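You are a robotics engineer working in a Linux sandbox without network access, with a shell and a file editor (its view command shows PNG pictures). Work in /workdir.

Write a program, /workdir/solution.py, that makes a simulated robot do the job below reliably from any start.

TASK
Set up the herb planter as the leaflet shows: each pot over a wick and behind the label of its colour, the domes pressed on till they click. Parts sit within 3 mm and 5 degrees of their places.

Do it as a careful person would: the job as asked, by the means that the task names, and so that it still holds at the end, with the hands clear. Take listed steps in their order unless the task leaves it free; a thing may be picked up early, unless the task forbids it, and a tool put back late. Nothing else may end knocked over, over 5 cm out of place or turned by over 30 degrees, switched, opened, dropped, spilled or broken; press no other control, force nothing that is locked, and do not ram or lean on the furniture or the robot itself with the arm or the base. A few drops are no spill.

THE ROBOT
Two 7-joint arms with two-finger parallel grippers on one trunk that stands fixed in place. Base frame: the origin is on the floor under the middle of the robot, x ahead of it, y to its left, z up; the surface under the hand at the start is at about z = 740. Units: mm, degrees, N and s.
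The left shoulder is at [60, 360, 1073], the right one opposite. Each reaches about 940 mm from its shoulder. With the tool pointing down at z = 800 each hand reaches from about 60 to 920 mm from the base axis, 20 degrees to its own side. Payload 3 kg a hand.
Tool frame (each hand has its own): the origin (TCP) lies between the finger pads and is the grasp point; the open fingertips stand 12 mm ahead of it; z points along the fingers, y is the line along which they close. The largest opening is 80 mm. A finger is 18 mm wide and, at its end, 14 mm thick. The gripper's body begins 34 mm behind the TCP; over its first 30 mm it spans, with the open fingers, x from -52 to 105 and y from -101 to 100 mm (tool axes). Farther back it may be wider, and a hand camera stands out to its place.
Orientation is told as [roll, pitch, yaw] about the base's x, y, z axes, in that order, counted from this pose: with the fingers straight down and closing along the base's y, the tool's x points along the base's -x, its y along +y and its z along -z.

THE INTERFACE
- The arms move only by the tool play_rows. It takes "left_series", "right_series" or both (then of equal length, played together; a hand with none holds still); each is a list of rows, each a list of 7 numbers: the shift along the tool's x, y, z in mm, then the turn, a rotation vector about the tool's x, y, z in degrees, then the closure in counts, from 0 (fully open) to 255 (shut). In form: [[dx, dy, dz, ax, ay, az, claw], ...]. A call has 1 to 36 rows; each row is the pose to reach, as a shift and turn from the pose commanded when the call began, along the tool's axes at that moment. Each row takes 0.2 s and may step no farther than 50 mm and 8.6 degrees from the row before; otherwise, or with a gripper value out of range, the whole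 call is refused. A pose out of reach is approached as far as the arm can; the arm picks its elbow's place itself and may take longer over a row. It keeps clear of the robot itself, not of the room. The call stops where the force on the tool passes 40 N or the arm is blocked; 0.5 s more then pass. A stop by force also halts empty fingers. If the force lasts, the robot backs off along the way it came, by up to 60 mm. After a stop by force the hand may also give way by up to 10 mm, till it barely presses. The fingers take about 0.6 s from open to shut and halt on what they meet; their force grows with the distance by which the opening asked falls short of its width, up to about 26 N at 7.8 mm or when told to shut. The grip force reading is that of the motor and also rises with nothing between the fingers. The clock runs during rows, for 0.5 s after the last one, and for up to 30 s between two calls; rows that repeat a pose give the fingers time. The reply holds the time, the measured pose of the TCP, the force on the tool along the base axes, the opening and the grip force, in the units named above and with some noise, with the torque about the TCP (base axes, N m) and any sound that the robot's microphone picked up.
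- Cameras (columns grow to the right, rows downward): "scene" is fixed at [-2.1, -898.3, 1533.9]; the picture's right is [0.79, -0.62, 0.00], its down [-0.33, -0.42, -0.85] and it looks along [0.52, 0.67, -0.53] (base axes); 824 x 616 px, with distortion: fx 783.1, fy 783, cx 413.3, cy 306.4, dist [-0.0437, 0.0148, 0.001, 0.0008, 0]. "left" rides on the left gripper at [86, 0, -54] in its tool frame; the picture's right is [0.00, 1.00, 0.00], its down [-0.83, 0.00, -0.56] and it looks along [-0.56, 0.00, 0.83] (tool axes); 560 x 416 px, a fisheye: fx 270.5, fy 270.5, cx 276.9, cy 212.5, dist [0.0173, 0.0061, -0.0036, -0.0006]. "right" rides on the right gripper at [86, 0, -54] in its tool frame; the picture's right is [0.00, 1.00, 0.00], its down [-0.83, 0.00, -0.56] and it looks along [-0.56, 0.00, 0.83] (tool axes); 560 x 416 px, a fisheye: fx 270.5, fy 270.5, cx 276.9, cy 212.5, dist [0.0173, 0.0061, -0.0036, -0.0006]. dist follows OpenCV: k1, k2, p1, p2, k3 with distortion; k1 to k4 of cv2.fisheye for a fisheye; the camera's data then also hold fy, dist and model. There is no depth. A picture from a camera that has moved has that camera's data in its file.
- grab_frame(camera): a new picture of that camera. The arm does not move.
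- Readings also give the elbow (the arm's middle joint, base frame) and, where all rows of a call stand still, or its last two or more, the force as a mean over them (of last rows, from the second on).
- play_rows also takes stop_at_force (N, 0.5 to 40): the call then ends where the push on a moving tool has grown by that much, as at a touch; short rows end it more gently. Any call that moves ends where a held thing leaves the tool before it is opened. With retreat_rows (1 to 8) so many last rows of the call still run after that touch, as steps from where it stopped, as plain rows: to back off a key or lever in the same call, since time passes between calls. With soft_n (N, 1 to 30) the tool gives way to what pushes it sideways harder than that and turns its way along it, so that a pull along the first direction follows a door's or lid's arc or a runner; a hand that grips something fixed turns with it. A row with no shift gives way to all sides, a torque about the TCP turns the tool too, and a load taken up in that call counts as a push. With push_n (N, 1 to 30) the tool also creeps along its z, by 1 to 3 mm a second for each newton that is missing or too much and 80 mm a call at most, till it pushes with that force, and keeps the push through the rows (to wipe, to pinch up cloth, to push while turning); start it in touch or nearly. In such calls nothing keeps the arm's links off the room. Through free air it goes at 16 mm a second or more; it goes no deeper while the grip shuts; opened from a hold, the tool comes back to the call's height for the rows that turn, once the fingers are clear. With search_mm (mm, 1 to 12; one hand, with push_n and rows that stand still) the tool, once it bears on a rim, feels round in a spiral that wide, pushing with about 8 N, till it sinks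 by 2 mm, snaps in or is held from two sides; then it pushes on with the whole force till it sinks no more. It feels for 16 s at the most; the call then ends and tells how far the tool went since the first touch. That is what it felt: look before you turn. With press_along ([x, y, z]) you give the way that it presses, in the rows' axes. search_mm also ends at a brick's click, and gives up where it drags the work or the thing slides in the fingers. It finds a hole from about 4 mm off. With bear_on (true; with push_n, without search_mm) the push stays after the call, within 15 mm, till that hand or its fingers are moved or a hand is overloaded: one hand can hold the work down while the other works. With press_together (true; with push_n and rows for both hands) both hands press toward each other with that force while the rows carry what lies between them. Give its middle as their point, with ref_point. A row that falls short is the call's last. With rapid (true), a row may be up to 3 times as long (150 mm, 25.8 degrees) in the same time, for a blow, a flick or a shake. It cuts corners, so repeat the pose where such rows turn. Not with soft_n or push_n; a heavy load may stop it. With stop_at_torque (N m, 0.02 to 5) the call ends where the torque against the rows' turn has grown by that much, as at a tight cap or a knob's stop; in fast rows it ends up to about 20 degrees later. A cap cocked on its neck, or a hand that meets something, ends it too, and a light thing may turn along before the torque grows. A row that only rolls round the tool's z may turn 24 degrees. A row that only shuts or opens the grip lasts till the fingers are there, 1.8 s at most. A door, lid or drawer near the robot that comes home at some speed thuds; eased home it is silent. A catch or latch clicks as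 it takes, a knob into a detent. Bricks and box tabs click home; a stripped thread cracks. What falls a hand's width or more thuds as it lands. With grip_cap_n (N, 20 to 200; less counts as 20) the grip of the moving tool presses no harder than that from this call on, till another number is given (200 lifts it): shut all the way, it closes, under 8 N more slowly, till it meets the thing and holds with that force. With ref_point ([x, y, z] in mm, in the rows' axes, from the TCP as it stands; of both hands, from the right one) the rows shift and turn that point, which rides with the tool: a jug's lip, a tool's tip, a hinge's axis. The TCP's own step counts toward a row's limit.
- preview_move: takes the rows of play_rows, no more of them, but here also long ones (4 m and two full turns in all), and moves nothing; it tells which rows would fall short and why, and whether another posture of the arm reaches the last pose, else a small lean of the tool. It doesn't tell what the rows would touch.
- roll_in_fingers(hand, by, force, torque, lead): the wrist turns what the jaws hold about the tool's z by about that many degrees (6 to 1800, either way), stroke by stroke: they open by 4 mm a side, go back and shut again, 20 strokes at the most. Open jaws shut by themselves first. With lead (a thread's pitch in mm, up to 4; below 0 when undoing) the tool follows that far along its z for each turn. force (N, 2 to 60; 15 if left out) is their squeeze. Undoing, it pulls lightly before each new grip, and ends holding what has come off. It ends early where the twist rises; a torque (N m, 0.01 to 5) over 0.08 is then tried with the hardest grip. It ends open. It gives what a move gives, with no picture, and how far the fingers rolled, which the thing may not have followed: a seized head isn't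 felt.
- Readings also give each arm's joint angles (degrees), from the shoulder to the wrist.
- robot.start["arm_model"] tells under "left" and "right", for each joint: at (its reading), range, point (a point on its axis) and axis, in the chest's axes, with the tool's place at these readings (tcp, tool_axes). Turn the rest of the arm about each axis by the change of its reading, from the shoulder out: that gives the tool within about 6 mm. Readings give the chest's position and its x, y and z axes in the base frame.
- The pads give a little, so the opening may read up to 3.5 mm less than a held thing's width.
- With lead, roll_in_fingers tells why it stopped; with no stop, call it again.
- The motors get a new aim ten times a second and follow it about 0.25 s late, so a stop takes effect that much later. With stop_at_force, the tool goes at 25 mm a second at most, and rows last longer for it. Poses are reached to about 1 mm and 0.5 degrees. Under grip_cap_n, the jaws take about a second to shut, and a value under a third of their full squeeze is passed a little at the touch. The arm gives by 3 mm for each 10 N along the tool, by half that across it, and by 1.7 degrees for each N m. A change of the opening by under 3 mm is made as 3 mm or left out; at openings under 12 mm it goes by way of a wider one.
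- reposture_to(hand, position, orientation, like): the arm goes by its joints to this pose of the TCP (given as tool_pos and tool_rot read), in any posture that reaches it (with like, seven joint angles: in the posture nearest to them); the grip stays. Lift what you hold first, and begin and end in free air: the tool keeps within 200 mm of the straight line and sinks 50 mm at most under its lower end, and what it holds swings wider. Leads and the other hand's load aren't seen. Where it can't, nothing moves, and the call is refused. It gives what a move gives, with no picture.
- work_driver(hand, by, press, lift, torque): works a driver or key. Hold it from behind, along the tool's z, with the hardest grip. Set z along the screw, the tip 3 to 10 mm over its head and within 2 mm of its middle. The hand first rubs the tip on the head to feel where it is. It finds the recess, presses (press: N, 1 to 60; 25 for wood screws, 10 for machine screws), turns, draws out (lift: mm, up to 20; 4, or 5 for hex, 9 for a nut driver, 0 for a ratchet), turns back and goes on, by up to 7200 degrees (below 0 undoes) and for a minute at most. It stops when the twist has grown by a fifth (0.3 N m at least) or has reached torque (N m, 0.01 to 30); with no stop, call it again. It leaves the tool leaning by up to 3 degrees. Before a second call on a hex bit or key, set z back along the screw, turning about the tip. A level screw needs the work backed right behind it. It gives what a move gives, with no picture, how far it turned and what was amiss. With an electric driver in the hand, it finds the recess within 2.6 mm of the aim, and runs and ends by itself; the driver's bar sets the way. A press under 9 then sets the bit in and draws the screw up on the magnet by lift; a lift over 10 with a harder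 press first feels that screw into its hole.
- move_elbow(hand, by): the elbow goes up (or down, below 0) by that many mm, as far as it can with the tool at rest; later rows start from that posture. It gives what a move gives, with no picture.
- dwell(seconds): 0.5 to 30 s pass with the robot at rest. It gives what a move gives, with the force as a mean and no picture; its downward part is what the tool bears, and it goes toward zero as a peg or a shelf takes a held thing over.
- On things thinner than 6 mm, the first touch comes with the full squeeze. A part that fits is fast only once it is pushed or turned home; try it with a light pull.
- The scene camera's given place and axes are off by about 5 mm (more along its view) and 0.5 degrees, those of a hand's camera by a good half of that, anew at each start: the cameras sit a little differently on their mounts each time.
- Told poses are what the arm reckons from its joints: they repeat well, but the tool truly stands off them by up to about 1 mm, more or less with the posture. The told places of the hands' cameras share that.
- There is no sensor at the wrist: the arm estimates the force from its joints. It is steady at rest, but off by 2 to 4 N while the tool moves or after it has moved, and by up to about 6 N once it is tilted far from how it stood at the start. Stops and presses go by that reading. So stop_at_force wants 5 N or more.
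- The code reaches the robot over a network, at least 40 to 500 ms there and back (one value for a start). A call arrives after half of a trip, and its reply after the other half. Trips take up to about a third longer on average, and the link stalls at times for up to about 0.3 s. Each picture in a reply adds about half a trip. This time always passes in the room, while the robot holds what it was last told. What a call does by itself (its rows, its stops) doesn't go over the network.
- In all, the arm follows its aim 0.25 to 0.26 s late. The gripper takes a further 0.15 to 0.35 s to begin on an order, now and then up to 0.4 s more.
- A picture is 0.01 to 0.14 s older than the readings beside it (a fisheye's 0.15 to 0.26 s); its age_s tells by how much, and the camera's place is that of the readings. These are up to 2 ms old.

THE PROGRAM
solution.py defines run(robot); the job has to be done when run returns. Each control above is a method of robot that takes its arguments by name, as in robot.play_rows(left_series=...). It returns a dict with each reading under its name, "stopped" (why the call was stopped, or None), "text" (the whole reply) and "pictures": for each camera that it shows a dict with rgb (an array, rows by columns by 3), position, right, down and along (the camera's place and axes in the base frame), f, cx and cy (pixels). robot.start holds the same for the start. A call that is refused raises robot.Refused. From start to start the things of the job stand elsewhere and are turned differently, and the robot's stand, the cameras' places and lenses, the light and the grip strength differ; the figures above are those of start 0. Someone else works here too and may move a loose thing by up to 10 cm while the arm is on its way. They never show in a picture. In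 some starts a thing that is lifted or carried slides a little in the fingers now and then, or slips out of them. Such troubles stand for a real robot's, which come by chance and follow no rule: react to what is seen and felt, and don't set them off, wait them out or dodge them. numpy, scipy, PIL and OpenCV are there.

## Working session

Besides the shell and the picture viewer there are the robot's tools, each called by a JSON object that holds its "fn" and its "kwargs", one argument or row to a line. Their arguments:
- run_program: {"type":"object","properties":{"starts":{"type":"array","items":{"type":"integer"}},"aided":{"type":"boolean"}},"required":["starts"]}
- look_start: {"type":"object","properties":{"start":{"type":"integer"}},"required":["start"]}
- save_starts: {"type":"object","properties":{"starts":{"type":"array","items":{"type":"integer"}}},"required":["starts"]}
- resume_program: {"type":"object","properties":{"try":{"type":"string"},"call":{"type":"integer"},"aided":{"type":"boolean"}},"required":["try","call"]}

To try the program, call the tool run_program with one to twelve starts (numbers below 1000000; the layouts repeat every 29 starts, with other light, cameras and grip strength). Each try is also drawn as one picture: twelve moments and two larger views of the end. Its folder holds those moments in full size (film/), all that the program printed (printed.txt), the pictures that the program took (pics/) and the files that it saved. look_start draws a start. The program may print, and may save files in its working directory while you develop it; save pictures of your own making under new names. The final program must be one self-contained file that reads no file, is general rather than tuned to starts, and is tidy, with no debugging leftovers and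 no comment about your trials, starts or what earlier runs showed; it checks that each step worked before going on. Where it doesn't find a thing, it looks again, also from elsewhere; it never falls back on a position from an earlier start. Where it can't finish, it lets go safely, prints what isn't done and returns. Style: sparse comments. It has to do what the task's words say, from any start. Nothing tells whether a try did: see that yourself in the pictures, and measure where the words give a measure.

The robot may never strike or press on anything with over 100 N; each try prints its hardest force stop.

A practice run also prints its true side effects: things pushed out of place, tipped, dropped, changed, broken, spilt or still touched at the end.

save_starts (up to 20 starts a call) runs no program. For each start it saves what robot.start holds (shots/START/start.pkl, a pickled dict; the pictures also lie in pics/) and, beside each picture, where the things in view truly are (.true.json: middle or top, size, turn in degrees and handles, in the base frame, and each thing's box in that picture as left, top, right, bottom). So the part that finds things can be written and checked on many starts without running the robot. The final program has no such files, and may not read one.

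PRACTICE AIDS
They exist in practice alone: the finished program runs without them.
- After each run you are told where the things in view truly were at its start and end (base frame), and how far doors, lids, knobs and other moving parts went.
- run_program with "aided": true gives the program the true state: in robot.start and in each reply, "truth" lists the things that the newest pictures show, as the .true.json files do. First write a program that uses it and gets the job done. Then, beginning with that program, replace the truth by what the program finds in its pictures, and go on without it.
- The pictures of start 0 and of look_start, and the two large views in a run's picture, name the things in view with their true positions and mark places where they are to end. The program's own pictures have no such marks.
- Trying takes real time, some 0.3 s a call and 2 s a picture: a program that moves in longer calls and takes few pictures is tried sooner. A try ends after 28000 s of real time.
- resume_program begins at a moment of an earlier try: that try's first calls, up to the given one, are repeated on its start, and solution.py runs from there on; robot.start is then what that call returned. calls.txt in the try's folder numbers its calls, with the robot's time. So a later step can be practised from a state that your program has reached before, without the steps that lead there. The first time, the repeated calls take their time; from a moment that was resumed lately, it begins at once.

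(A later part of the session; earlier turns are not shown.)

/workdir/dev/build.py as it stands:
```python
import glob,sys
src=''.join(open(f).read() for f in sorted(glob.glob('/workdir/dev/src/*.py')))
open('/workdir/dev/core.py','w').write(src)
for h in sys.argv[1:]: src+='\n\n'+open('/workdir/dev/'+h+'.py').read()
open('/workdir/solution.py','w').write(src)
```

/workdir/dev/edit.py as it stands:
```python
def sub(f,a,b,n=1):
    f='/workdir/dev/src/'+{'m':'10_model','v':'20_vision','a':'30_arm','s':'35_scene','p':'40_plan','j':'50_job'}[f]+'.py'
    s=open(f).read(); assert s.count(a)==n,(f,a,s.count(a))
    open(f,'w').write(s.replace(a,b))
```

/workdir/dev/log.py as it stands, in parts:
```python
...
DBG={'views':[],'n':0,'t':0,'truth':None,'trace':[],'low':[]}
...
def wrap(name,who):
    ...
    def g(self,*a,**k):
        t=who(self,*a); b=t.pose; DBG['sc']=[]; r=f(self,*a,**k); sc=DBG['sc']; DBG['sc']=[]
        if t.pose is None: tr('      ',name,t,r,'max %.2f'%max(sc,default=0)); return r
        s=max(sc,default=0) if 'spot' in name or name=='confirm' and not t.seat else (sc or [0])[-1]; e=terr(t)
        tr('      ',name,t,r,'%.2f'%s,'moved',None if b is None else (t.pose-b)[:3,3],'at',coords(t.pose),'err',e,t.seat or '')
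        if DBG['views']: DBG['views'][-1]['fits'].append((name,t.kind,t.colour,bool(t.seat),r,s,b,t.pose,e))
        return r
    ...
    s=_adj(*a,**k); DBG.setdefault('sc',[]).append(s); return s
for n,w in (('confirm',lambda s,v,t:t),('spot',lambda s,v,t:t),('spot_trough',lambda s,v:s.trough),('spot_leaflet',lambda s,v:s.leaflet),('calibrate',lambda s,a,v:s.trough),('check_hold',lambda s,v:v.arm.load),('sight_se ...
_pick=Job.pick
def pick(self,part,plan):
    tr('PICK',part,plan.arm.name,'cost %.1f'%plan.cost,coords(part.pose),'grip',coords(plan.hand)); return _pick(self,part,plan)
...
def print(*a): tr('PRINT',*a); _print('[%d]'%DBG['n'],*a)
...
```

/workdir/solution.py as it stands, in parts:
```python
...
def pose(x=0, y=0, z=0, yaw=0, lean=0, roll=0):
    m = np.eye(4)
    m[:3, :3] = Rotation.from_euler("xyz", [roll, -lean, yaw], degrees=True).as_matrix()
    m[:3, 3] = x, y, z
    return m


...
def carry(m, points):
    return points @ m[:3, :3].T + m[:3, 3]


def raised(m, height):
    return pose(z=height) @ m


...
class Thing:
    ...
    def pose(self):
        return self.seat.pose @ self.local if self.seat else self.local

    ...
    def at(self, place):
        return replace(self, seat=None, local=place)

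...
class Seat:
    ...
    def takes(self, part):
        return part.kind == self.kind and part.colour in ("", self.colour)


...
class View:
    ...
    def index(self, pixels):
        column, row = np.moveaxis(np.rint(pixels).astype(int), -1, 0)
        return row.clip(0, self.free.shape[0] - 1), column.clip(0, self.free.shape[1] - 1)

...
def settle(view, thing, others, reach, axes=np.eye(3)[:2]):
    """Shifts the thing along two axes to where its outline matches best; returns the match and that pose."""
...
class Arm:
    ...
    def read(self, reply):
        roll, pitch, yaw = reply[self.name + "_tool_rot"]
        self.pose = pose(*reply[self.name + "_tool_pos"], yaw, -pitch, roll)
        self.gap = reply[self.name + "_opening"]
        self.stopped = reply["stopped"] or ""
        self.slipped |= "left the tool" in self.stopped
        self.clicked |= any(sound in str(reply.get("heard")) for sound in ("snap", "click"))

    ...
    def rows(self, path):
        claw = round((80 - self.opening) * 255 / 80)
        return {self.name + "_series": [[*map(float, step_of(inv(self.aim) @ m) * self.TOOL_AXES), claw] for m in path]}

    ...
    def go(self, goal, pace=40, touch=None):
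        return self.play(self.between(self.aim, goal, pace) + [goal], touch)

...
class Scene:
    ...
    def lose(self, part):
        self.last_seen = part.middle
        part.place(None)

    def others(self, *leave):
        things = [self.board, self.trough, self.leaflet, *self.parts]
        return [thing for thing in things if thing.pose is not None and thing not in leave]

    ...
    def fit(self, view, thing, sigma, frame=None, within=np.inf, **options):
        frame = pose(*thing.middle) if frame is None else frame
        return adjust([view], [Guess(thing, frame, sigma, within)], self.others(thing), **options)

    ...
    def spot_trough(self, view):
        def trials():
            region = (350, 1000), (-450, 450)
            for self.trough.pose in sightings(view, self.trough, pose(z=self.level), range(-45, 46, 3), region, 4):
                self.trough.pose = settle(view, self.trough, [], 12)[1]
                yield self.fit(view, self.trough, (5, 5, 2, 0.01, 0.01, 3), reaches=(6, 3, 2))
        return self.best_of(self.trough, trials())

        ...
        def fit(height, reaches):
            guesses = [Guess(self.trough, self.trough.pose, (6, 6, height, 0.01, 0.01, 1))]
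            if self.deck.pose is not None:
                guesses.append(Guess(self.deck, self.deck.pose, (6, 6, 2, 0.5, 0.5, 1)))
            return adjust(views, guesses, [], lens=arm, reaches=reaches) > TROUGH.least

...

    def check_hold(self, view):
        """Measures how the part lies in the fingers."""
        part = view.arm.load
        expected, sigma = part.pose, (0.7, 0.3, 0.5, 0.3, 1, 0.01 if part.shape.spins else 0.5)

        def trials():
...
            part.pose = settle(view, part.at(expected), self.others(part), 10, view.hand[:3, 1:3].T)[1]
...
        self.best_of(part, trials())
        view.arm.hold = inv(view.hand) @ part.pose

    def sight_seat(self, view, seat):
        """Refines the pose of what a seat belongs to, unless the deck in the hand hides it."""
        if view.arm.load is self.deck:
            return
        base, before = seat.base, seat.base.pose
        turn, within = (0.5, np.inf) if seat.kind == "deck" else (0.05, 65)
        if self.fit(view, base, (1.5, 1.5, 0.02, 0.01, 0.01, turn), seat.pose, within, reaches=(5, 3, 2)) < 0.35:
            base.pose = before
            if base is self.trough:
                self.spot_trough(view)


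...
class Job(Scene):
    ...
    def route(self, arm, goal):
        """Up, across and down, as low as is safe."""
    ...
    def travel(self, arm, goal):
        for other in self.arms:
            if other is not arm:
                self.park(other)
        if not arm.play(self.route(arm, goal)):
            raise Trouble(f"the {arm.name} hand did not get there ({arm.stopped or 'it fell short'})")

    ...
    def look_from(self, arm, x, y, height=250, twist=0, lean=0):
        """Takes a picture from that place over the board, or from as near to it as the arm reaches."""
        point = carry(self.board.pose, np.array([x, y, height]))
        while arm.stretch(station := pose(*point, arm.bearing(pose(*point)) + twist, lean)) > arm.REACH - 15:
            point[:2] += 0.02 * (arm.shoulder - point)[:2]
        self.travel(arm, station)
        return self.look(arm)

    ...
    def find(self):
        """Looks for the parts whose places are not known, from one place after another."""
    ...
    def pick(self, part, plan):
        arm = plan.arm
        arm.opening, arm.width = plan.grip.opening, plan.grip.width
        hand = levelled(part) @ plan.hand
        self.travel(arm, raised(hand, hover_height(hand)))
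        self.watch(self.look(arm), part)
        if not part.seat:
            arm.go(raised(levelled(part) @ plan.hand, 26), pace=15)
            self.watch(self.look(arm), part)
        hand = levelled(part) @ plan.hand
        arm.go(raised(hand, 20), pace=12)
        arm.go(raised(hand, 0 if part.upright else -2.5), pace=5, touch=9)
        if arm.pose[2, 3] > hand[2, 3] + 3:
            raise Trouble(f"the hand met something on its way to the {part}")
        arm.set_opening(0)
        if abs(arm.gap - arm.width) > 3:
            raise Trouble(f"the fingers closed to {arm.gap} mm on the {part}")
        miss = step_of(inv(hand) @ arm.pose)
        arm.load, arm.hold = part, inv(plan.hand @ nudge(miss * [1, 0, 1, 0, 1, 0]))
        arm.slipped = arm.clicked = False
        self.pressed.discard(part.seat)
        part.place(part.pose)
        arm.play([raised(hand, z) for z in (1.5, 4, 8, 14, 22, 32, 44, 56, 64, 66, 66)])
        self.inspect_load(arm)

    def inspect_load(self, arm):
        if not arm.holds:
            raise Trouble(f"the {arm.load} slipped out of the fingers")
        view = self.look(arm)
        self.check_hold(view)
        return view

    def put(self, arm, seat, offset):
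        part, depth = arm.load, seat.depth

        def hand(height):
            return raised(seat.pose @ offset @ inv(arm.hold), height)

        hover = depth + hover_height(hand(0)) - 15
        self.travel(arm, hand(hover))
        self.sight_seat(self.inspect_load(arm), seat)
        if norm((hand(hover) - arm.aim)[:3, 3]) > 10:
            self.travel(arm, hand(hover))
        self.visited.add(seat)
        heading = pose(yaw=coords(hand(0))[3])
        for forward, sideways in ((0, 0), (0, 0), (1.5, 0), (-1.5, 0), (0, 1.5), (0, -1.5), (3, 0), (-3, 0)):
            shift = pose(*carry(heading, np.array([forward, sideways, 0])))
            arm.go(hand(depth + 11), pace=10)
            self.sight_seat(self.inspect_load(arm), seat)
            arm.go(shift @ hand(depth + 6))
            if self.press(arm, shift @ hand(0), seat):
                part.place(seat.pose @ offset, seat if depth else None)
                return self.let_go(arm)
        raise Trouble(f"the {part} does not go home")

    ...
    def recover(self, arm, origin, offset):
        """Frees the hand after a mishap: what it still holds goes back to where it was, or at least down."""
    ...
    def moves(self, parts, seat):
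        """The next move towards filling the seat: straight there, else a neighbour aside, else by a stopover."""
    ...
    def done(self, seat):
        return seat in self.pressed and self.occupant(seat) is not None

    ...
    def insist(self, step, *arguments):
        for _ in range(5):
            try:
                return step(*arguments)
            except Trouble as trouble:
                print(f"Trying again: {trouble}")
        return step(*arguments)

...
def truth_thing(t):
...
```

View /tmp/a.png

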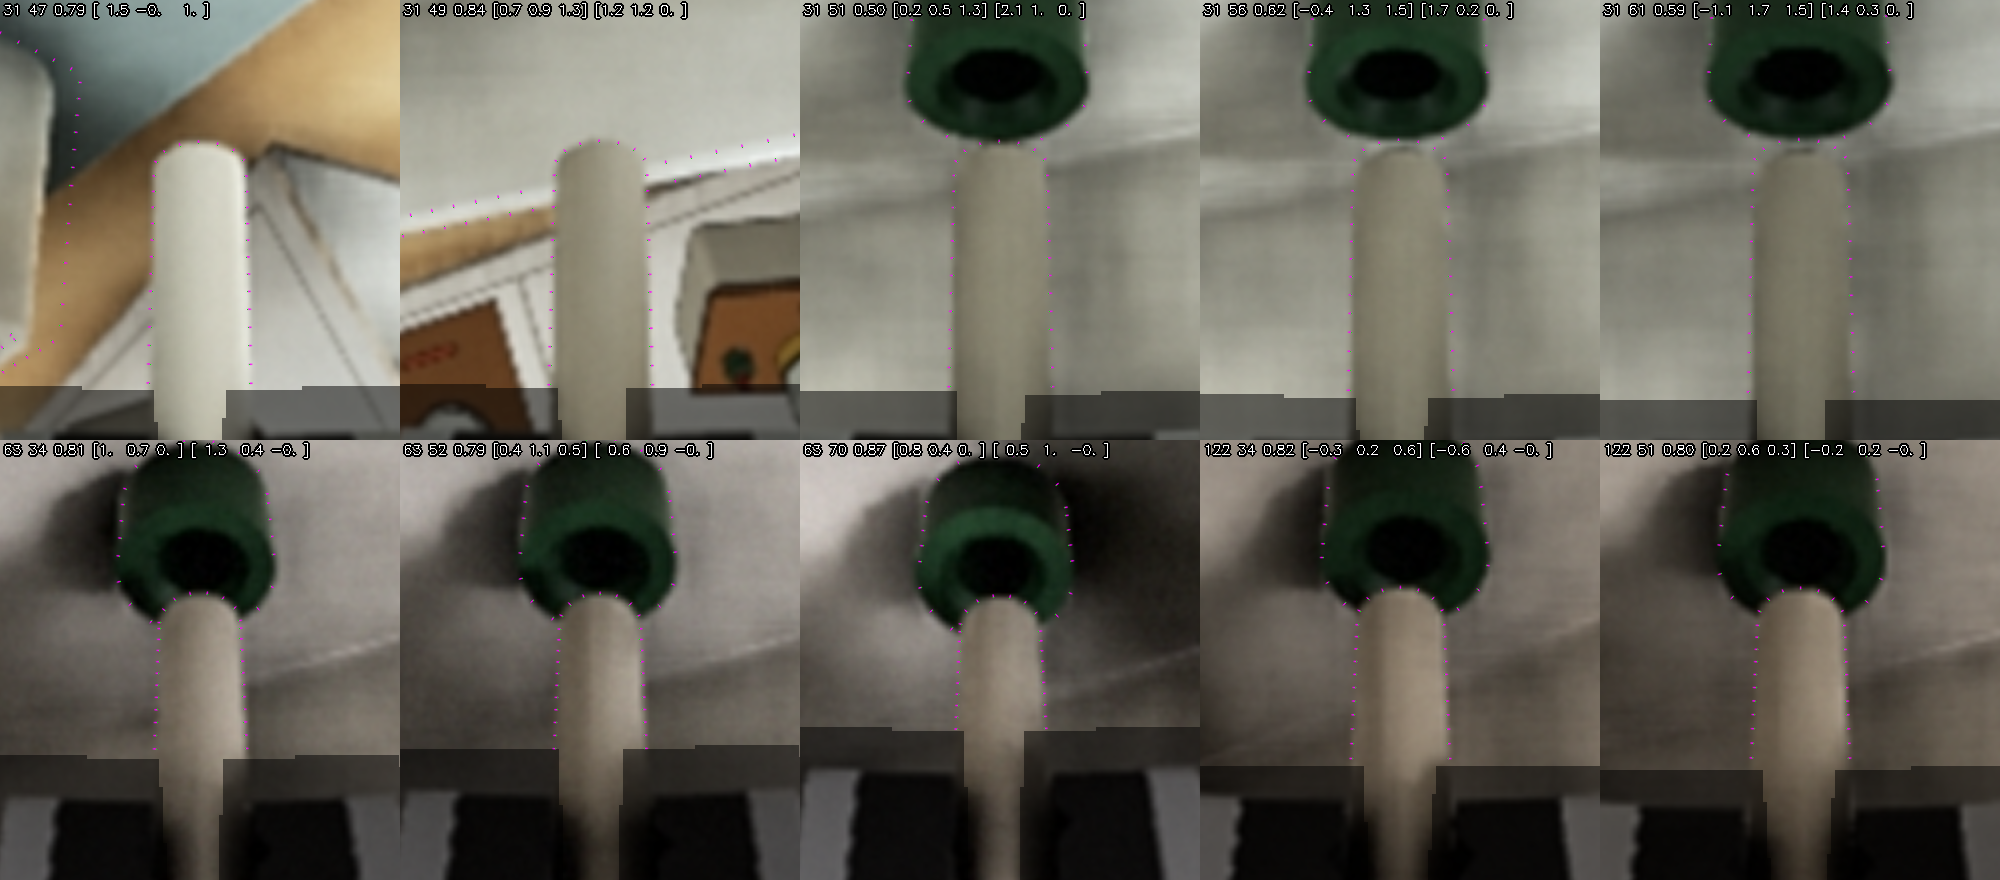

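```bash
cd /workdir/dev; python3 - <<'EOF'
from edit import sub
sub('s','''    def check_hold(self, view):
        """Measures how the part lies in the fingers."""
        part = view.arm.load
        expected, sigma = part.pose, (0.7, 0.3, 0.5, 0.3, 1, 0.01 if part.shape.spins else 0.5)

        def trials():
            yield self.fit(view, part, sigma, view.hand, reaches=(7, 4, 2))
            part.pose = settle(view, part.at(expected), self.others(part), 10, view.hand[:3, 1:3].T)[1]
            yield self.fit(view, part, sigma, view.hand, reaches=(7, 4, 2)) - 0.1
''','''    def check_hold(self, view, measured):
        """Measures how the part lies in the fingers; an earlier measurement stands unless the part has slid."""
        part = view.arm.load
        expected, sigma = part.pose, (0.7, 0.3, 0.5, 0.3, 1, 0.01 if part.shape.spins else 0.5)

        def trials():
            if measured:
                yield self.fit(view, part, [0.01] * 6, reaches=[2])
            yield self.fit(view, part, sigma, view.hand, reaches=(7, 4, 2)) - 0.15 * measured
            part.pose = settle(view, part.at(expected), self.others(part), 10, view.hand[:3, 1:3].T)[1]
            yield self.fit(view, part, sigma, view.hand, reaches=(7, 4, 2)) - 0.15
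''')
sub('s','''            base.pose = before
            if base is self.trough:
                self.spot_trough(view)
''','''            base.pose = before
''')
sub('j','''        self.inspect_load(arm)

    def inspect_load(self, arm):''','''        self.inspect_load(arm, measured=False)

    def inspect_load(self, arm, measured=True):''')
sub('j','self.check_hold(view)','self.check_hold(view, measured)')
sub('j','''        if norm((hand(hover) - arm.aim)[:3, 3]) > 10:
            self.travel(arm, hand(hover))
''','')
sub('j','hand(depth + 11)','hand(depth + 17)')
sub('j','arm.go(shift @ hand(depth + 6))','arm.go(shift @ hand(depth + 6), pace=6)')
EOF
sed -i "s/('check_hold',lambda s,v:v.arm.load)/('check_hold',lambda s,v,m:v.arm.load)/; s/s=max(sc,default=0) if 'spot' in name or/s=max(sc,default=0) if 'spot' in name or name=='check_hold' or/" log.py
cat > drop.py <<'EOF'
MODE='@MODE@'
def drop_run(self):
    rng=np.random.default_rng(int(abs(self.robot.start['left_tool_pos'][0])*10))
    self.insist(self.find_board)
    for arm in self.arms: self.insist(self.orient,arm)
    self.find(); gone=[]
    def drop(seat):
        parts=[p for p in self.others() if seat.takes(p) and not self.done(p.seat)]
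        part,plan,target=next(self.moves(parts,seat),(None,None,None))
        if not part: return
        arm=plan.arm; start=part.middle
        try: self.pick(part,plan)
        except Trouble as t: print('pick',t); self.recover(arm,None,None); return
        goal=raised(plan.goal@inv(arm.hold),target.depth+35); path=self.route(arm,goal)
        k=int(rng.uniform(0.1,0.85)*len(path)); rows=arm.rows(path[:k+3]); key=arm.name+'_series'
        for r in rows[key][max(k-1,0):]: r[6]=max(0,round((80-arm.width-14)*255/80))
        arm.read(self.robot.play_rows(**rows)); arm.aim=arm.pose; arm.opening=arm.gap
        part.pose=arm.pose@arm.hold; arm.load=None; self.lose(part); self.parts_gone=gone.append(part)
        arm.go(raised(arm.aim,max(0,self.level+160-arm.aim[2,3])))
        x,y=carry(inv(self.board.pose),self.last_seen)[:2]; a=self.arms[int(y<0)]
        for dx,h,tw in ((-60,250,0),(-40,170,40*a.side)):
            self.look_from(a,x+dx,y,h,tw); DBG['views'][-1].update(tag='dropped',part=self.parts.index(part),last_seen=self.last_seen)
        c=[t for t in DBG['truth'] if part.kind in t['name'] and truth_thing(t).colour==part.colour]
        T=self.board.pose[:3,3]
        print('DROP',part,'%d/%d'%(k,len(path)),'from',(start-T).round(),'at',(self.last_seen-T).round(),'->',[((np.array(t['centre'])-T).round().tolist(),t['yaw'],t['tilt']) for t in c if not any(p.pose is not None and norm(p.middle-t['centre'])<8 for p in self.parts if p.kind==part.kind)])
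        return part
    Scene.lost=property(lambda s:[p for p in s.parts if p.pose is None and p not in gone])
    for seat in self.seats:
        try:
            if MODE=='A':
                if seat.kind in('wick','pot'): drop(seat)
                elif seat.kind=='deck': self.insist(self.fill,seat)
            else:
                if seat.kind in('deck','pot'): self.insist(self.fill,seat)
                elif seat.kind!='wick': drop(seat)
        except Trouble as t: print('trouble',t)
Job.run=drop_run
EOF
python3 build.py truth log drop; sed -i "s/@MODE@/A/" ../solution.py
```

```text
(no output)
```

{"fn": "run_program", "kwargs": {
  "starts": [30,32,36,37],
  "aided": true
}}

```text
start 30: the program ran to its end; ended at 189 s after 128 calls; force stops 0; side effects: none; picture: runs/013_start30/film.png
truly, at the start (base frame, mm): wick stick middle [775.0, 260.0, 778.0], turned -90.0 degrees; wick stick middle [775.0, 322.0, 778.0], turned -90.0 degrees; wick stick middle [775.0, 384.0, 778.0], turned -90.0 degrees; oak deck middle [590.0, 55.0, 758.0], turned -90.0 degrees; orange herb pot middle [630.0, 375.0, 794.0], turned -90.0 degrees; blue herb pot middle [680.0, 275.0, 794.0], turned -90.0 degrees; yellow herb pot middle [580.0, 280.0, 794.0], turned -90.0 degrees; basil label middle [775.0, -217.0, 777.0], turned -90.0 degrees; thyme label middle [775.0, -289.0, 777.0], turned -90.0 degrees; parsley label middle [775.0, -145.0, 777.0], turned -90.0 degrees; level float middle [559.0, -324.0, 792.0], turned -93.0 degrees; clear dome middle [574.0, -150.0, 780.0], turned 176.0 degrees; clear dome middle [696.0, -175.0, 780.0], turned 6.0 degrees; clear dome middle [580.0, -265.0, 780.0], turned -90.0 degrees; herb planter board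 middle [670.0, 55.0, 758.0], turned -90.0 degrees; planter trough middle [740.0, 55.0, 781.0], turned -90.0 degrees
truly, at the end (base frame, mm): wick stick middle [755.0, 329.0, 756.0], turned 24.0 degrees; wick stick middle [770.0, 296.0, 778.0], turned -96.0 degrees; oak deck middle [739.0, 54.0, 811.0], turned -90.0 degrees; orange herb pot middle [678.0, 286.0, 794.0], turned -96.0 degrees; blue herb pot middle [681.0, 364.0, 779.0], turned 179.0 degrees; yellow herb pot middle [556.0, 214.0, 794.0], turned -89.0 degrees; basil label middle [775.0, -217.0, 777.0], turned -90.0 degrees; thyme label middle [775.0, -289.0, 777.0], turned -90.0 degrees; parsley label middle [775.0, -145.0, 777.0], turned -90.0 degrees; level float middle [559.0, -324.0, 792.0], turned -93.0 degrees; clear dome middle [574.0, -150.0, 780.0], turned 176.0 degrees; clear dome middle [696.0, -175.0, 780.0], turned 6.0 degrees; clear dome middle [580.0, -265.0, 780.0], turned -90.0 degrees; planter trough middle [740.0, 55.0, 781.0], turned -90.0 degrees; herb planter board middle [670.0, 55.0, 758.0], turned -90.0 degrees; herb planter leaflet middle [985.0, 102.0, 873.0], turned -96.0 degrees
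[36] DROP wick 2/19 from [ 33. 264.  27.] at [ 33. 209. 133.] -> [([-40.0, 242.0, 5.0], -140.0, 90)]
[49] DROP wick 6/19 from [ 33. 329.  27.] at [ 25. 161. 133.] -> [([-40.0, 242.0, 5.0], -140.0, 90), ([30.0, 242.0, 27.0], -96.0, 0)]
[62] DROP wick 8/12 from [ 33. 202.  27.] at [15. 95. 84.] -> [([3.0, 116.0, 11.0], 73.0, 90), ([-40.0, 242.0, 5.0], -140.0, 90), ([30.0, 242.0, 27.0], -96.0, 0)]
[98] DROP yellow pot 1/15 from [-159.  225.   43.] at [-143.  199.  146.] -> [([-159.0, 225.0, 43.0], -90.0, 0)]
[113] DROP blue pot 2/12 from [-58. 220.  43.] at [-42. 170. 145.] -> [([-58.0, 310.0, 28.0], 179.0, 78)]
[128] DROP orange pot 6/13 from [-110.  321.   43.] at [-26. 169. 146.] -> [([-62.0, 232.0, 43.0], -96.0, 0)]
calls 128 views 44 t 189.0 cpu 23

start 32: the program ran to its end; ended at 235 s after 146 calls; force stops 0; side effects: none; picture: runs/013_start32/film.png
truly, at the start (base frame, mm): wick stick middle [725.0, 210.0, 778.0], turned -90.0 degrees; wick stick middle [725.0, 272.0, 778.0], turned -90.0 degrees; wick stick middle [725.0, 334.0, 778.0], turned -90.0 degrees; oak deck middle [540.0, 5.0, 758.0], turned -90.0 degrees; orange herb pot middle [580.0, 325.0, 794.0], turned -90.0 degrees; blue herb pot middle [630.0, 225.0, 794.0], turned -90.0 degrees; yellow herb pot middle [530.0, 230.0, 794.0], turned -90.0 degrees; basil label middle [725.0, -267.0, 777.0], turned -90.0 degrees; thyme label middle [725.0, -339.0, 777.0], turned -90.0 degrees; parsley label middle [725.0, -195.0, 777.0], turned -90.0 degrees; level float middle [617.0, -272.0, 792.0], turned -117.0 degrees; clear dome middle [530.0, -215.0, 780.0], turned -90.0 degrees; clear dome middle [630.0, -215.0, 780.0], turned -90.0 degrees; clear dome middle [546.0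, -329.0, 780.0], turned -80.0 degrees; herb planter board middle [620.0, 5.0, 758.0], turned -90.0 degrees; planter trough middle [690.0, 5.0, 781.0], turned -90.0 degrees
truly, at the end (base frame, mm): wick stick middle [733.0, 171.0, 756.0], turned 49.0 degrees; wick stick middle [725.0, 272.0, 778.0], turned -89.0 degrees; wick stick middle [713.0, 175.0, 778.0], turned -100.0 degrees; oak deck middle [690.0, 5.0, 811.0], turned -90.0 degrees; orange herb pot middle [582.0, 325.0, 794.0], turned -90.0 degrees; blue herb pot middle [683.0, 203.0, 779.0], turned -25.0 degrees; yellow herb pot middle [571.0, 163.0, 794.0], turned -95.0 degrees; basil label middle [725.0, -267.0, 777.0], turned -90.0 degrees; thyme label middle [725.0, -339.0, 777.0], turned -90.0 degrees; parsley label middle [725.0, -195.0, 777.0], turned -90.0 degrees; level float middle [617.0, -272.0, 792.0], turned -117.0 degrees; clear dome middle [530.0, -215.0, 780.0], turned -90.0 degrees; clear dome middle [630.0, -215.0, 780.0], turned -90.0 degrees; clear dome middle [546.0, -329.0, 780.0], turned -80.0 degrees; herb planter board middle [620.0, 5.0, 758.0], turned -90.0 degrees; planter trough middle [690.0, 5.0, 781.0], turned -90.0 degrees
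[36] DROP wick 2/19 from [ 31. 264.  28.] at [ 32. 208. 133.] -> [([36.0, 266.0, 27.0], -89.0, 0)]
[49] DROP wick 8/19 from [ 32. 330.  28.] at [ 20. 105. 132.] -> [([36.0, 266.0, 27.0], -89.0, 0), ([24.0, 170.0, 27.0], -100.0, 0)]
[62] DROP wick 3/12 from [ 33. 207.  28.] at [ 19. 123. 133.] -> [([44.0, 165.0, 5.0], 49.0, 90), ([36.0, 266.0, 27.0], -89.0, 0), ([24.0, 169.0, 27.0], -100.0, 0)]
[75] Trying again: the deck slipped out of the fingers
[116] DROP yellow pot 5/16 from [-160.  224.   43.] at [-87. 108. 146.] -> [([-118.0, 157.0, 43.0], -95.0, 0)]
[131] DROP blue pot 6/12 from [-60. 219.  43.] at [ -5.  70. 146.] -> [([-6.0, 197.0, 28.0], -25.0, 79)]
[146] DROP orange pot 2/13 from [-111.  319.   43.] at [-83. 270. 146.] -> [([-107.0, 319.0, 43.0], -90.0, 0)]
calls 146 views 48 t 235.2 cpu 25

start 36: the program ran to its end; ended at 282 s after 137 calls; force stops 0; side effects: none; picture: runs/013_start36/film.png
truly, at the start (base frame, mm): wick stick middle [725.0, 260.0, 778.0], turned -90.0 degrees; wick stick middle [725.0, 322.0, 778.0], turned -90.0 degrees; wick stick middle [725.0, 384.0, 778.0], turned -90.0 degrees; oak deck middle [540.0, 55.0, 758.0], turned -90.0 degrees; orange herb pot middle [580.0, 375.0, 794.0], turned -90.0 degrees; blue herb pot middle [632.0, 291.0, 794.0], turned 120.0 degrees; yellow herb pot middle [530.0, 280.0, 794.0], turned -90.0 degrees; basil label middle [725.0, -217.0, 777.0], turned -90.0 degrees; thyme label middle [725.0, -289.0, 777.0], turned -90.0 degrees; parsley label middle [725.0, -145.0, 777.0], turned -90.0 degrees; level float middle [522.0, -323.0, 792.0], turned -97.0 degrees; clear dome middle [530.0, -165.0, 780.0], turned -90.0 degrees; clear dome middle [630.0, -165.0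, 780.0], turned -90.0 degrees; clear dome middle [530.0, -265.0, 780.0], turned -90.0 degrees; herb planter board middle [620.0, 55.0, 758.0], turned -90.0 degrees; planter trough middle [690.0, 55.0, 781.0], turned -90.0 degrees
truly, at the end (base frame, mm): wick stick middle [799.0, 221.0, 745.0], turned 52.0 degrees; wick stick middle [715.0, 45.0, 771.0], turned 173.0 degrees; oak deck middle [690.0, 54.0, 811.0], turned -90.0 degrees; orange herb pot middle [686.0, 240.0, 779.0], turned -124.0 degrees; blue herb pot middle [628.0, 307.0, 794.0], turned 117.0 degrees; yellow herb pot middle [678.0, 48.0, 862.0], turned -104.0 degrees; basil label middle [725.0, -217.0, 777.0], turned -90.0 degrees; thyme label middle [725.0, -289.0, 777.0], turned -90.0 degrees; parsley label middle [725.0, -145.0, 777.0], turned -90.0 degrees; level float middle [522.0, -323.0, 792.0], turned -97.0 degrees; clear dome middle [530.0, -165.0, 780.0], turned -90.0 degrees; clear dome middle [630.0, -165.0, 780.0], turned -90.0 degrees; clear dome middle [530.0, -265.0, 780.0], turned -90.0 degrees; planter trough middle [690.0, 55.0, 781.0], turned -90.0 degrees; herb planter board middle [620.0, 55.0, 758.0], turned -90.0 degrees; herb planter leaflet middle [930.0, 68.0, 873.0], turned -86.0 degrees
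[37] DROP wick 13/21 from [ 33. 326.  27.] at [ 15. -55. 131.] -> [([-36.0, 11.0, 11.0], -159.0, 90)]
[51] DROP wick 13/17 from [ 32. 265.  27.] at [15. 20. 84.] -> [([25.0, -10.0, 20.0], 173.0, 110), ([-36.0, 11.0, 11.0], -159.0, 90)]
[64] DROP wick 2/12 from [ 33. 202.  27.] at [ 25. 151. 133.] -> [([20.0, 176.0, 14.0], 23.0, 112), ([25.0, -10.0, 20.0], 173.0, 110), ([-36.0, 11.0, 11.0], -159.0, 90)]
[69] Trying again: the deck has moved
[106] DROP yellow pot 13/16 from [-159.  224.   43.] at [ 16. -55. 147.] -> [([-12.0, -7.0, 111.0], -104.0, 0)]
[122] DROP blue pot 3/12 from [-58. 235.  43.] at [-30. 155. 146.] -> [([-57.0, 236.0, 43.0], 120.0, 0)]
[137] DROP orange pot 7/13 from [-110.  320.   43.] at [-14. 145. 147.] -> [([-4.0, 185.0, 28.0], -124.0, 78)]
calls 137 views 46 t 281.3 cpu 26

start 37: the program ran to its end; ended at 244 s after 142 calls; force stops 0; side effects: none; picture: runs/013_start37/film.png
truly, at the start (base frame, mm): wick stick middle [775.0, 210.0, 778.0], turned -90.0 degrees; wick stick middle [775.0, 272.0, 778.0], turned -90.0 degrees; wick stick middle [775.0, 334.0, 778.0], turned -90.0 degrees; oak deck middle [590.0, 5.0, 758.0], turned -90.0 degrees; orange herb pot middle [630.0, 325.0, 794.0], turned -90.0 degrees; blue herb pot middle [680.0, 225.0, 794.0], turned -90.0 degrees; yellow herb pot middle [596.0, 214.0, 794.0], turned -123.0 degrees; basil label middle [775.0, -267.0, 777.0], turned -90.0 degrees; thyme label middle [775.0, -339.0, 777.0], turned -90.0 degrees; parsley label middle [775.0, -195.0, 777.0], turned -90.0 degrees; level float middle [513.0, -228.0, 781.0], turned 56.0 degrees; clear dome middle [604.0, -197.0, 780.0], turned 178.0 degrees; clear dome middle [680.0, -215.0, 780.0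], turned -90.0 degrees; clear dome middle [580.0, -315.0, 780.0], turned -90.0 degrees; planter trough middle [740.0, 5.0, 781.0], turned -90.0 degrees; herb planter board middle [670.0, 5.0, 758.0], turned -90.0 degrees
truly, at the end (base frame, mm): wick stick middle [755.0, 100.0, 784.0], turned -99.0 degrees; wick stick middle [786.0, 244.0, 766.0], turned 170.0 degrees; wick stick middle [758.0, -14.0, 784.0], turned -100.0 degrees; oak deck middle [740.0, 5.0, 812.0], turned -90.0 degrees; orange herb pot middle [742.0, 182.0, 779.0], turned -93.0 degrees; blue herb pot middle [850.0, 100.0, 768.0], turned -179.0 degrees; yellow herb pot middle [653.0, 126.0, 794.0], turned -131.0 degrees; basil label middle [775.0, -267.0, 777.0], turned -90.0 degrees; thyme label middle [775.0, -339.0, 777.0], turned -90.0 degrees; parsley label middle [775.0, -195.0, 777.0], turned -90.0 degrees; level float middle [513.0, -228.0, 781.0], turned 56.0 degrees; clear dome middle [604.0, -197.0, 780.0], turned 178.0 degrees; clear dome middle [680.0, -215.0, 780.0], turned -90.0 degrees; clear dome middle [580.0, -315.0, 780.0], turned -90.0 degrees; planter trough middle [740.0, 5.0, 781.0], turned -90.0 degrees; herb planter board middle [670.0, 5.0, 758.0], turned -90.0 degrees
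[47] DROP wick 14/21 from [ 32. 331.  27.] at [ 14. -56. 133.] -> [([18.0, -19.0, 33.0], -100.0, 0)]
[61] DROP wick 3/17 from [ 31. 266.  27.] at [ 28. 187. 132.] -> [([46.0, 239.0, 15.0], 170.0, 113), ([18.0, -19.0, 33.0], -100.0, 0)]
[74] DROP wick 8/12 from [ 32. 206.  27.] at [15. 95. 84.] -> [([15.0, 95.0, 33.0], -99.0, 0), ([46.0, 239.0, 15.0], 170.0, 113), ([18.0, -19.0, 33.0], -100.0, 0)]
[112] DROP yellow pot 6/15 from [-144.  209.   43.] at [-56.  66. 147.] -> [([-87.0, 121.0, 43.0], -131.0, 0)]
[127] DROP blue pot 9/12 from [-62. 220.  43.] at [ 16.  20. 147.] -> [([110.0, 95.0, 17.0], -179.0, 78)]
[142] DROP orange pot 7/13 from [-111.  320.   43.] at [-12. 146. 147.] -> [([2.0, 177.0, 28.0], -93.0, 78)]
calls 142 views 47 t 243.7 cpu 25
```

```bash
cd /workdir/dev; python3 build.py truth log drop; sed -i "s/@MODE@/C/" ../solution.py
```

```text
(no output)
```

{"fn": "run_program", "kwargs": {
  "starts": [40,41,43,44],
  "aided": true
}}

```text
start 40: the program ran to its end; ended at 333 s after 208 calls; force stops 0; side effects: none; picture: runs/014_start40/film.png
truly, at the start (base frame, mm): wick stick middle [625.0, 110.0, 778.0], turned -90.0 degrees; wick stick middle [625.0, 172.0, 778.0], turned -90.0 degrees; wick stick middle [625.0, 234.0, 778.0], turned -90.0 degrees; oak deck middle [440.0, -95.0, 758.0], turned -90.0 degrees; orange herb pot middle [480.0, 225.0, 794.0], turned -90.0 degrees; blue herb pot middle [531.0, 144.0, 794.0], turned -5.0 degrees; yellow herb pot middle [443.0, 145.0, 794.0], turned -11.0 degrees; basil label middle [625.0, -367.0, 777.0], turned -90.0 degrees; thyme label middle [625.0, -439.0, 777.0], turned -90.0 degrees; parsley label middle [625.0, -295.0, 777.0], turned -90.0 degrees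; level float middle [397.0, -474.0, 792.0], turned -116.0 degrees; clear dome middle [430.0, -315.0, 780.0], turned -90.0 degrees; clear dome middle [530.0, -315.0, 780.0], turned -90.0 degrees; clear dome middle [443.0, -403.0, 780.0], turned -134.0 degrees; planter trough middle [590.0, -95.0, 781.0], turned -90.0 degrees; herb planter board middle [520.0, -95.0, 758.0], turned -90.0 degrees
truly, at the end (base frame, mm): wick stick middle [625.0, 110.0, 778.0], turned -90.0 degrees; wick stick middle [625.0, 172.0, 778.0], turned -90.0 degrees; wick stick middle [625.0, 234.0, 778.0], turned -90.0 degrees; oak deck middle [591.0, -95.0, 811.0], turned -90.0 degrees; orange herb pot middle [605.0, 0.0, 820.0], turned -109.0 degrees; blue herb pot middle [605.0, -75.0, 820.0], turned -24.0 degrees; yellow herb pot middle [606.0, -151.0, 820.0], turned -39.0 degrees; basil label middle [598.0, -331.0, 753.0], turned -101.0 degrees; thyme label middle [577.0, -162.0, 837.0], turned 9.0 degrees; parsley label middle [625.0, -296.0, 777.0], turned -90.0 degrees; level float middle [396.0, -473.0, 792.0], turned -117.0 degrees; clear dome middle [467.0, -263.0, 780.0], turned -86.0 degrees; clear dome middle [555.0, -286.0, 780.0], turned -87.0 degrees; clear dome middle [546.0, 91.0, 775.0], turned -63.0 degrees; herb planter board middle [520.0, -95.0, 758.0], turned -90.0 degrees; planter trough middle [590.0, -95.0, 781.0], turned -90.0 degrees
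[48] Trying again: the yellow pot has moved
[123] DROP dome 17/22 from [-147. -309.   29.] at [ 15.  95. 167.] -> [([-43.0, 186.0, 24.0], -63.0, 133)]
[139] DROP dome 6/17 from [-161. -220.   29.] at [ -72. -101.  167.] -> [([-122.0, -168.0, 29.0], -86.0, 0), ([-43.0, 186.0, 24.0], -63.0, 133)]
[154] DROP dome 6/14 from [ -59. -220.   29.] at [  -4. -102.  167.] -> [([-122.0, -168.0, 29.0], -86.0, 0), ([-34.0, -191.0, 29.0], -87.0, 0), ([-43.0, 186.0, 24.0], -63.0, 133)]
[167] DROP orange label 5/21 from [  31. -272.   26.] at [  12. -159.  163.] -> [([9.0, -236.0, 2.0], -101.0, 90)]
[180] DROP blue label 13/21 from [  35. -344.   26.] at [-31.  -8. 151.] -> [([-12.0, -67.0, 86.0], 9.0, 90)]
[193] DROP yellow label 1/12 from [  34. -200.   26.] at [  23. -177.  128.] -> [([36.0, -201.0, 26.0], -90.0, 0)]
[208] DROP float 3/16 from [-192. -378.   41.] at [-142. -315.  143.] -> [([-193.0, -378.0, 41.0], -117.0, 0)]
calls 208 views 68 t 332.9 cpu 37

start 41: the program ran to its end; ended at 379 s after 220 calls; force stops 0; side effects: none; picture: runs/014_start41/film.png
truly, at the start (base frame, mm): wick stick middle [775.0, 110.0, 778.0], turned -90.0 degrees; wick stick middle [775.0, 172.0, 778.0], turned -90.0 degrees; wick stick middle [775.0, 234.0, 778.0], turned -90.0 degrees; oak deck middle [590.0, -95.0, 758.0], turned -90.0 degrees; orange herb pot middle [630.0, 225.0, 794.0], turned -90.0 degrees; blue herb pot middle [680.0, 125.0, 794.0], turned -90.0 degrees; yellow herb pot middle [580.0, 130.0, 794.0], turned -90.0 degrees; basil label middle [775.0, -367.0, 777.0], turned -90.0 degrees; thyme label middle [775.0, -439.0, 777.0], turned -90.0 degrees; parsley label middle [775.0, -295.0, 777.0], turned -90.0 degrees; level float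 middle [643.0, -381.0, 792.0], turned 34.0 degrees; clear dome middle [580.0, -315.0, 780.0], turned -90.0 degrees; clear dome middle [694.0, -307.0, 780.0], turned -60.0 degrees; clear dome middle [561.0, -412.0, 780.0], turned 82.0 degrees; planter trough middle [740.0, -95.0, 781.0], turned -90.0 degrees; herb planter board middle [670.0, -95.0, 758.0], turned -90.0 degrees
truly, at the end (base frame, mm): wick stick middle [775.0, 110.0, 778.0], turned -90.0 degrees; wick stick middle [775.0, 172.0, 778.0], turned -90.0 degrees; wick stick middle [775.0, 234.0, 778.0], turned -90.0 degrees; oak deck middle [740.0, -95.0, 811.0], turned -90.0 degrees; orange herb pot middle [755.0, 1.0, 820.0], turned -110.0 degrees; blue herb pot middle [755.0, -74.0, 820.0], turned -90.0 degrees; yellow herb pot middle [756.0, -149.0, 820.0], turned 167.0 degrees; basil label middle [705.0, 22.0, 837.0], turned 7.0 degrees; thyme label middle [717.0, -270.0, 753.0], turned -109.0 degrees; parsley label middle [702.0, -149.0, 820.0], turned -90.0 degrees; level float middle [623.0, -426.0, 761.0], turned -20.0 degrees; clear dome middle [610.0, -261.0, 780.0], turned -86.0 degrees; clear dome middle [718.0, -318.0, 780.0], turned -58.0 degrees; clear dome middle [667.0, -332.0, 775.0], turned -67.0 degrees; herb planter board middle [670.0, -95.0, 758.0], turned -90.0 degrees; planter trough middle [740.0, -95.0, 781.0], turned -90.0 degrees
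[42] Trying again: the deck slipped out of the fingers
[79] Trying again: the right hand did not get there (stopped in row 11 (right hand): the held thing left the tool; the commanded pose is now the measured one)
[158] DROP dome 6/19 from [-160. -219.   29.] at [-86. -88. 166.] -> [([-128.0, -167.0, 29.0], -87.0, 0)]
[173] DROP dome 9/21 from [-180. -316.   29.] at [ -69. -124.  167.] -> [([-130.0, -165.0, 29.0], -86.0, 0), ([-22.0, -222.0, 29.0], -58.0, 0), ([-73.0, -236.0, 24.0], -67.0, 131)]
[175] pick the dome has moved
[190] DROP orange label 15/21 from [  34. -273.   26.] at [-37.  96. 163.] -> [([-35.0, 118.0, 86.0], 7.0, 90)]
[204] DROP blue label 9/21 from [  33. -344.   26.] at [ -10. -120.  153.] -> [([-23.0, -174.0, 2.0], -109.0, 90)]
[217] DROP yellow label 9/12 from [  31. -202.   26.] at [-38. -54. 126.] -> [([-38.0, -53.0, 69.0], -90.0, 0)]
[219] pick the float is not where it was
calls 220 views 70 t 378.6 cpu 41

start 43: the program ran to its end; ended at 305 s after 193 calls; force stops 0; side effects: none; picture: runs/014_start43/film.png
truly, at the start (base frame, mm): wick stick middle [625.0, 260.0, 778.0], turned -90.0 degrees; wick stick middle [625.0, 322.0, 778.0], turned -90.0 degrees; wick stick middle [625.0, 384.0, 778.0], turned -90.0 degrees; oak deck middle [440.0, 55.0, 758.0], turned -90.0 degrees; orange herb pot middle [461.0, 379.0, 794.0], turned 138.0 degrees; blue herb pot middle [530.0, 275.0, 794.0], turned -90.0 degrees; yellow herb pot middle [430.0, 280.0, 794.0], turned -90.0 degrees; basil label middle [625.0, -217.0, 777.0], turned -90.0 degrees; thyme label middle [625.0, -289.0, 777.0], turned -90.0 degrees; parsley label middle [625.0, -145.0, 777.0], turned -90.0 degrees; level float middle [596.0, -274.0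, 792.0], turned -112.0 degrees; clear dome middle [421.0, -150.0, 780.0], turned 5.0 degrees; clear dome middle [518.0, -165.0, 780.0], turned 105.0 degrees; clear dome middle [427.0, -246.0, 780.0], turned 151.0 degrees; planter trough middle [590.0, 55.0, 781.0], turned -90.0 degrees; herb planter board middle [520.0, 55.0, 758.0], turned -90.0 degrees
truly, at the end (base frame, mm): wick stick middle [625.0, 260.0, 778.0], turned -90.0 degrees; wick stick middle [625.0, 322.0, 778.0], turned -90.0 degrees; oak deck middle [590.0, 55.0, 811.0], turned -90.0 degrees; orange herb pot middle [605.0, 151.0, 820.0], turned 107.0 degrees; blue herb pot middle [605.0, 75.0, 820.0], turned -110.0 degrees; yellow herb pot middle [605.0, 1.0, 820.0], turned -110.0 degrees; basil label middle [603.0, -47.0, 821.0], turned -83.0 degrees; thyme label middle [625.0, -290.0, 777.0], turned -90.0 degrees; parsley label middle [625.0, -145.0, 777.0], turned -90.0 degrees; level float middle [568.0, -155.0, 761.0], turned 56.0 degrees; clear dome middle [467.0, -69.0, 780.0], turned 12.0 degrees; clear dome middle [518.0, -168.0, 780.0], turned 106.0 degrees; clear dome middle [487.0, -119.0, 775.0], turned 120.0 degrees; planter trough middle [590.0, 55.0, 781.0], turned -90.0 degrees; herb planter board middle [520.0, 55.0, 758.0], turned -90.0 degrees; herb planter leaflet middle [815.0, 8.0, 873.0], turned -88.0 degrees
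[117] DROP dome 6/19 from [-168. -204.   29.] at [-93. -79. 168.] -> [([-121.0, -123.0, 29.0], 12.0, 0)]
[132] DROP dome 11/20 from [-163. -300.   29.] at [-26. -54. 166.] -> [([-123.0, -123.0, 29.0], 12.0, 0), ([-102.0, -174.0, 24.0], 117.0, 133)]
[138] pick the hand met something on its way to the dome
[152] DROP orange label 10/21 from [  35. -273.   26.] at [-15. -17. 163.] -> [([13.0, -101.0, 70.0], -83.0, 90)]
[165] DROP blue label 2/21 from [  35. -345.   26.] at [  29. -317.  151.] -> [([35.0, -344.0, 26.0], -90.0, 0)]
[178] DROP yellow label 3/12 from [  33. -202.   26.] at [  -2. -127.  129.] -> [([35.0, -199.0, 26.0], -90.0, 0)]
[193] DROP float 7/12 from [   4. -327.   41.] at [  13. -142.  144.] -> [([-22.0, -209.0, 10.0], 56.0, 84)]
calls 193 views 64 t 305.2 cpu 36

start 44: the program ran to its end; ended at 2864 s after 1820 calls; force stops 1, the hardest at 40 N; side effects: herbs dome0 on the floor; herbs dome2 on the floor; picture: runs/014_start44/film.png
truly, at the start (base frame, mm): wick stick middle [775.0, 210.0, 778.0], turned -90.0 degrees; wick stick middle [775.0, 272.0, 778.0], turned -90.0 degrees; wick stick middle [775.0, 334.0, 778.0], turned -90.0 degrees; oak deck middle [590.0, 5.0, 758.0], turned -90.0 degrees; orange herb pot middle [630.0, 325.0, 794.0], turned -90.0 degrees; blue herb pot middle [700.0, 235.0, 794.0], turned 121.0 degrees; yellow herb pot middle [580.0, 230.0, 794.0], turned -90.0 degrees; basil label middle [775.0, -267.0, 777.0], turned -90.0 degrees; thyme label middle [775.0, -339.0, 777.0], turned -90.0 degrees; parsley label middle [775.0, -195.0, 777.0], turned -90.0 degrees; level float middle [794.0, -402.0, 781.0], turned -158.0 degrees; clear dome middle [580.0, -215.0, 780.0], turned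 -90.0 degrees; clear dome middle [680.0, -215.0, 780.0], turned -90.0 degrees; clear dome middle [595.0, -318.0, 780.0], turned 127.0 degrees; planter trough middle [740.0, 5.0, 781.0], turned -90.0 degrees; herb planter board middle [670.0, 5.0, 758.0], turned -90.0 degrees
truly, at the end (base frame, mm): wick stick middle [776.0, 209.0, 778.0], turned -90.0 degrees; wick stick middle [776.0, 271.0, 778.0], turned -90.0 degrees; wick stick middle [776.0, 333.0, 778.0], turned -90.0 degrees; oak deck middle [620.0, 38.0, 758.0], turned -90.0 degrees; orange herb pot middle [631.0, 324.0, 794.0], turned -92.0 degrees; blue herb pot middle [702.0, 234.0, 794.0], turned 115.0 degrees; yellow herb pot middle [582.0, 229.0, 794.0], turned -90.0 degrees; basil label middle [776.0, -268.0, 777.0], turned -90.0 degrees; thyme label middle [752.0, -258.0, 769.0], turned -27.0 degrees; parsley label middle [591.0, 12.0, 768.0], turned -49.0 degrees; level float middle [706.0, -206.0, 761.0], turned -160.0 degrees; clear dome middle [152.0, 763.0, 24.0], turned 165.0 degrees; clear dome middle [596.0, -194.0, 780.0], turned -90.0 degrees; clear dome middle [44.0, 679.0, 28.0], turned -102.0 degrees; herb planter board middle [671.0, 4.0, 758.0], turned -90.0 degrees; planter trough middle [739.0, 4.0, 781.0], turned -90.0 degrees
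ress failed orange pot short 27.2
[1413] press failed orange pot short 27.6
[1423] Trying again: the orange pot does not go home
[1441] press failed orange pot short 27.0
[1448] press failed orange pot short 27.2
[1455] press failed orange pot short 27.3
[1462] press failed orange pot short 27.5
[1469] press failed orange pot short 27.4
[1476] press failed orange pot short 27.3
[1483] press failed orange pot short 27.2
[1490] press failed orange pot short 27.4
[1500] Trying again: the orange pot does not go home
[1518] press failed orange pot short 27.3
[1525] press failed orange pot short 27.2
[1532] press failed orange pot short 27.2
[1539] press failed orange pot short 27.0
[1546] press failed orange pot short 27.4
[1553] press failed orange pot short 27.0
[1560] press failed orange pot short 26.9
[1567] press failed orange pot short 27.6
[1577] Trying again: the orange pot does not go home
[1595] press failed orange pot short 27.3
[1602] press failed orange pot short 27.1
[1609] press failed orange pot short 27.3
[1616] press failed orange pot short 27.2
[1623] press failed orange pot short 27.2
[1630] press failed orange pot short 27.2
[1637] press failed orange pot short 27.0
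[1644] press failed orange pot short 27.0
[1654] Trying again: the orange pot does not go home
[1672] press failed orange pot short 27.0
[1679] press failed orange pot short 27.1
[1686] press failed orange pot short 27.4
[1693] press failed orange pot short 27.4
[1700] press failed orange pot short 27.2
[1707] press failed orange pot short 27.5
[1714] press failed orange pot short 27.2
[1721] press failed orange pot short 27.3
[1731] trouble the orange pot does not go home
[1746] DROP dome 11/25 from [-160. -220.   29.] at [-130.   91.  144.] -> [([-139.0, 6.0, 44.0], -73.0, 0)]
[1762] DROP dome 8/13 from [ -58. -221.   29.] at [-150. -200.   81.] -> [([-139.0, 6.0, 44.0], -73.0, 0), ([-143.0, -198.0, 29.0], -90.0, 0)]
[1778] DROP dome 14/25 from [-144. -323.   29.] at [-155.   79.  142.] -> [([-587.0, 758.0, -727.0], 165.0, 133), ([-143.0, -198.0, 29.0], -90.0, 0), ([-695.0, 674.0, -723.0], -102.0, 90)]
[1792] DROP blue label 3/22 from [  35. -344.   26.] at [ -16. -239.  120.] -> [([13.0, -263.0, 18.0], -27.0, 90)]
[1805] DROP yellow label 7/17 from [  31. -201.   26.] at [-116.  -62.  122.] -> [([-148.0, 7.0, 17.0], -49.0, 90)]
[1820] DROP float 9/21 from [  54. -406.   30.] at [ -55. -183.  139.] -> [([-33.0, -211.0, 10.0], -160.0, 84)]
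calls 1820 views 367 t 2863.8 cpu 120
```

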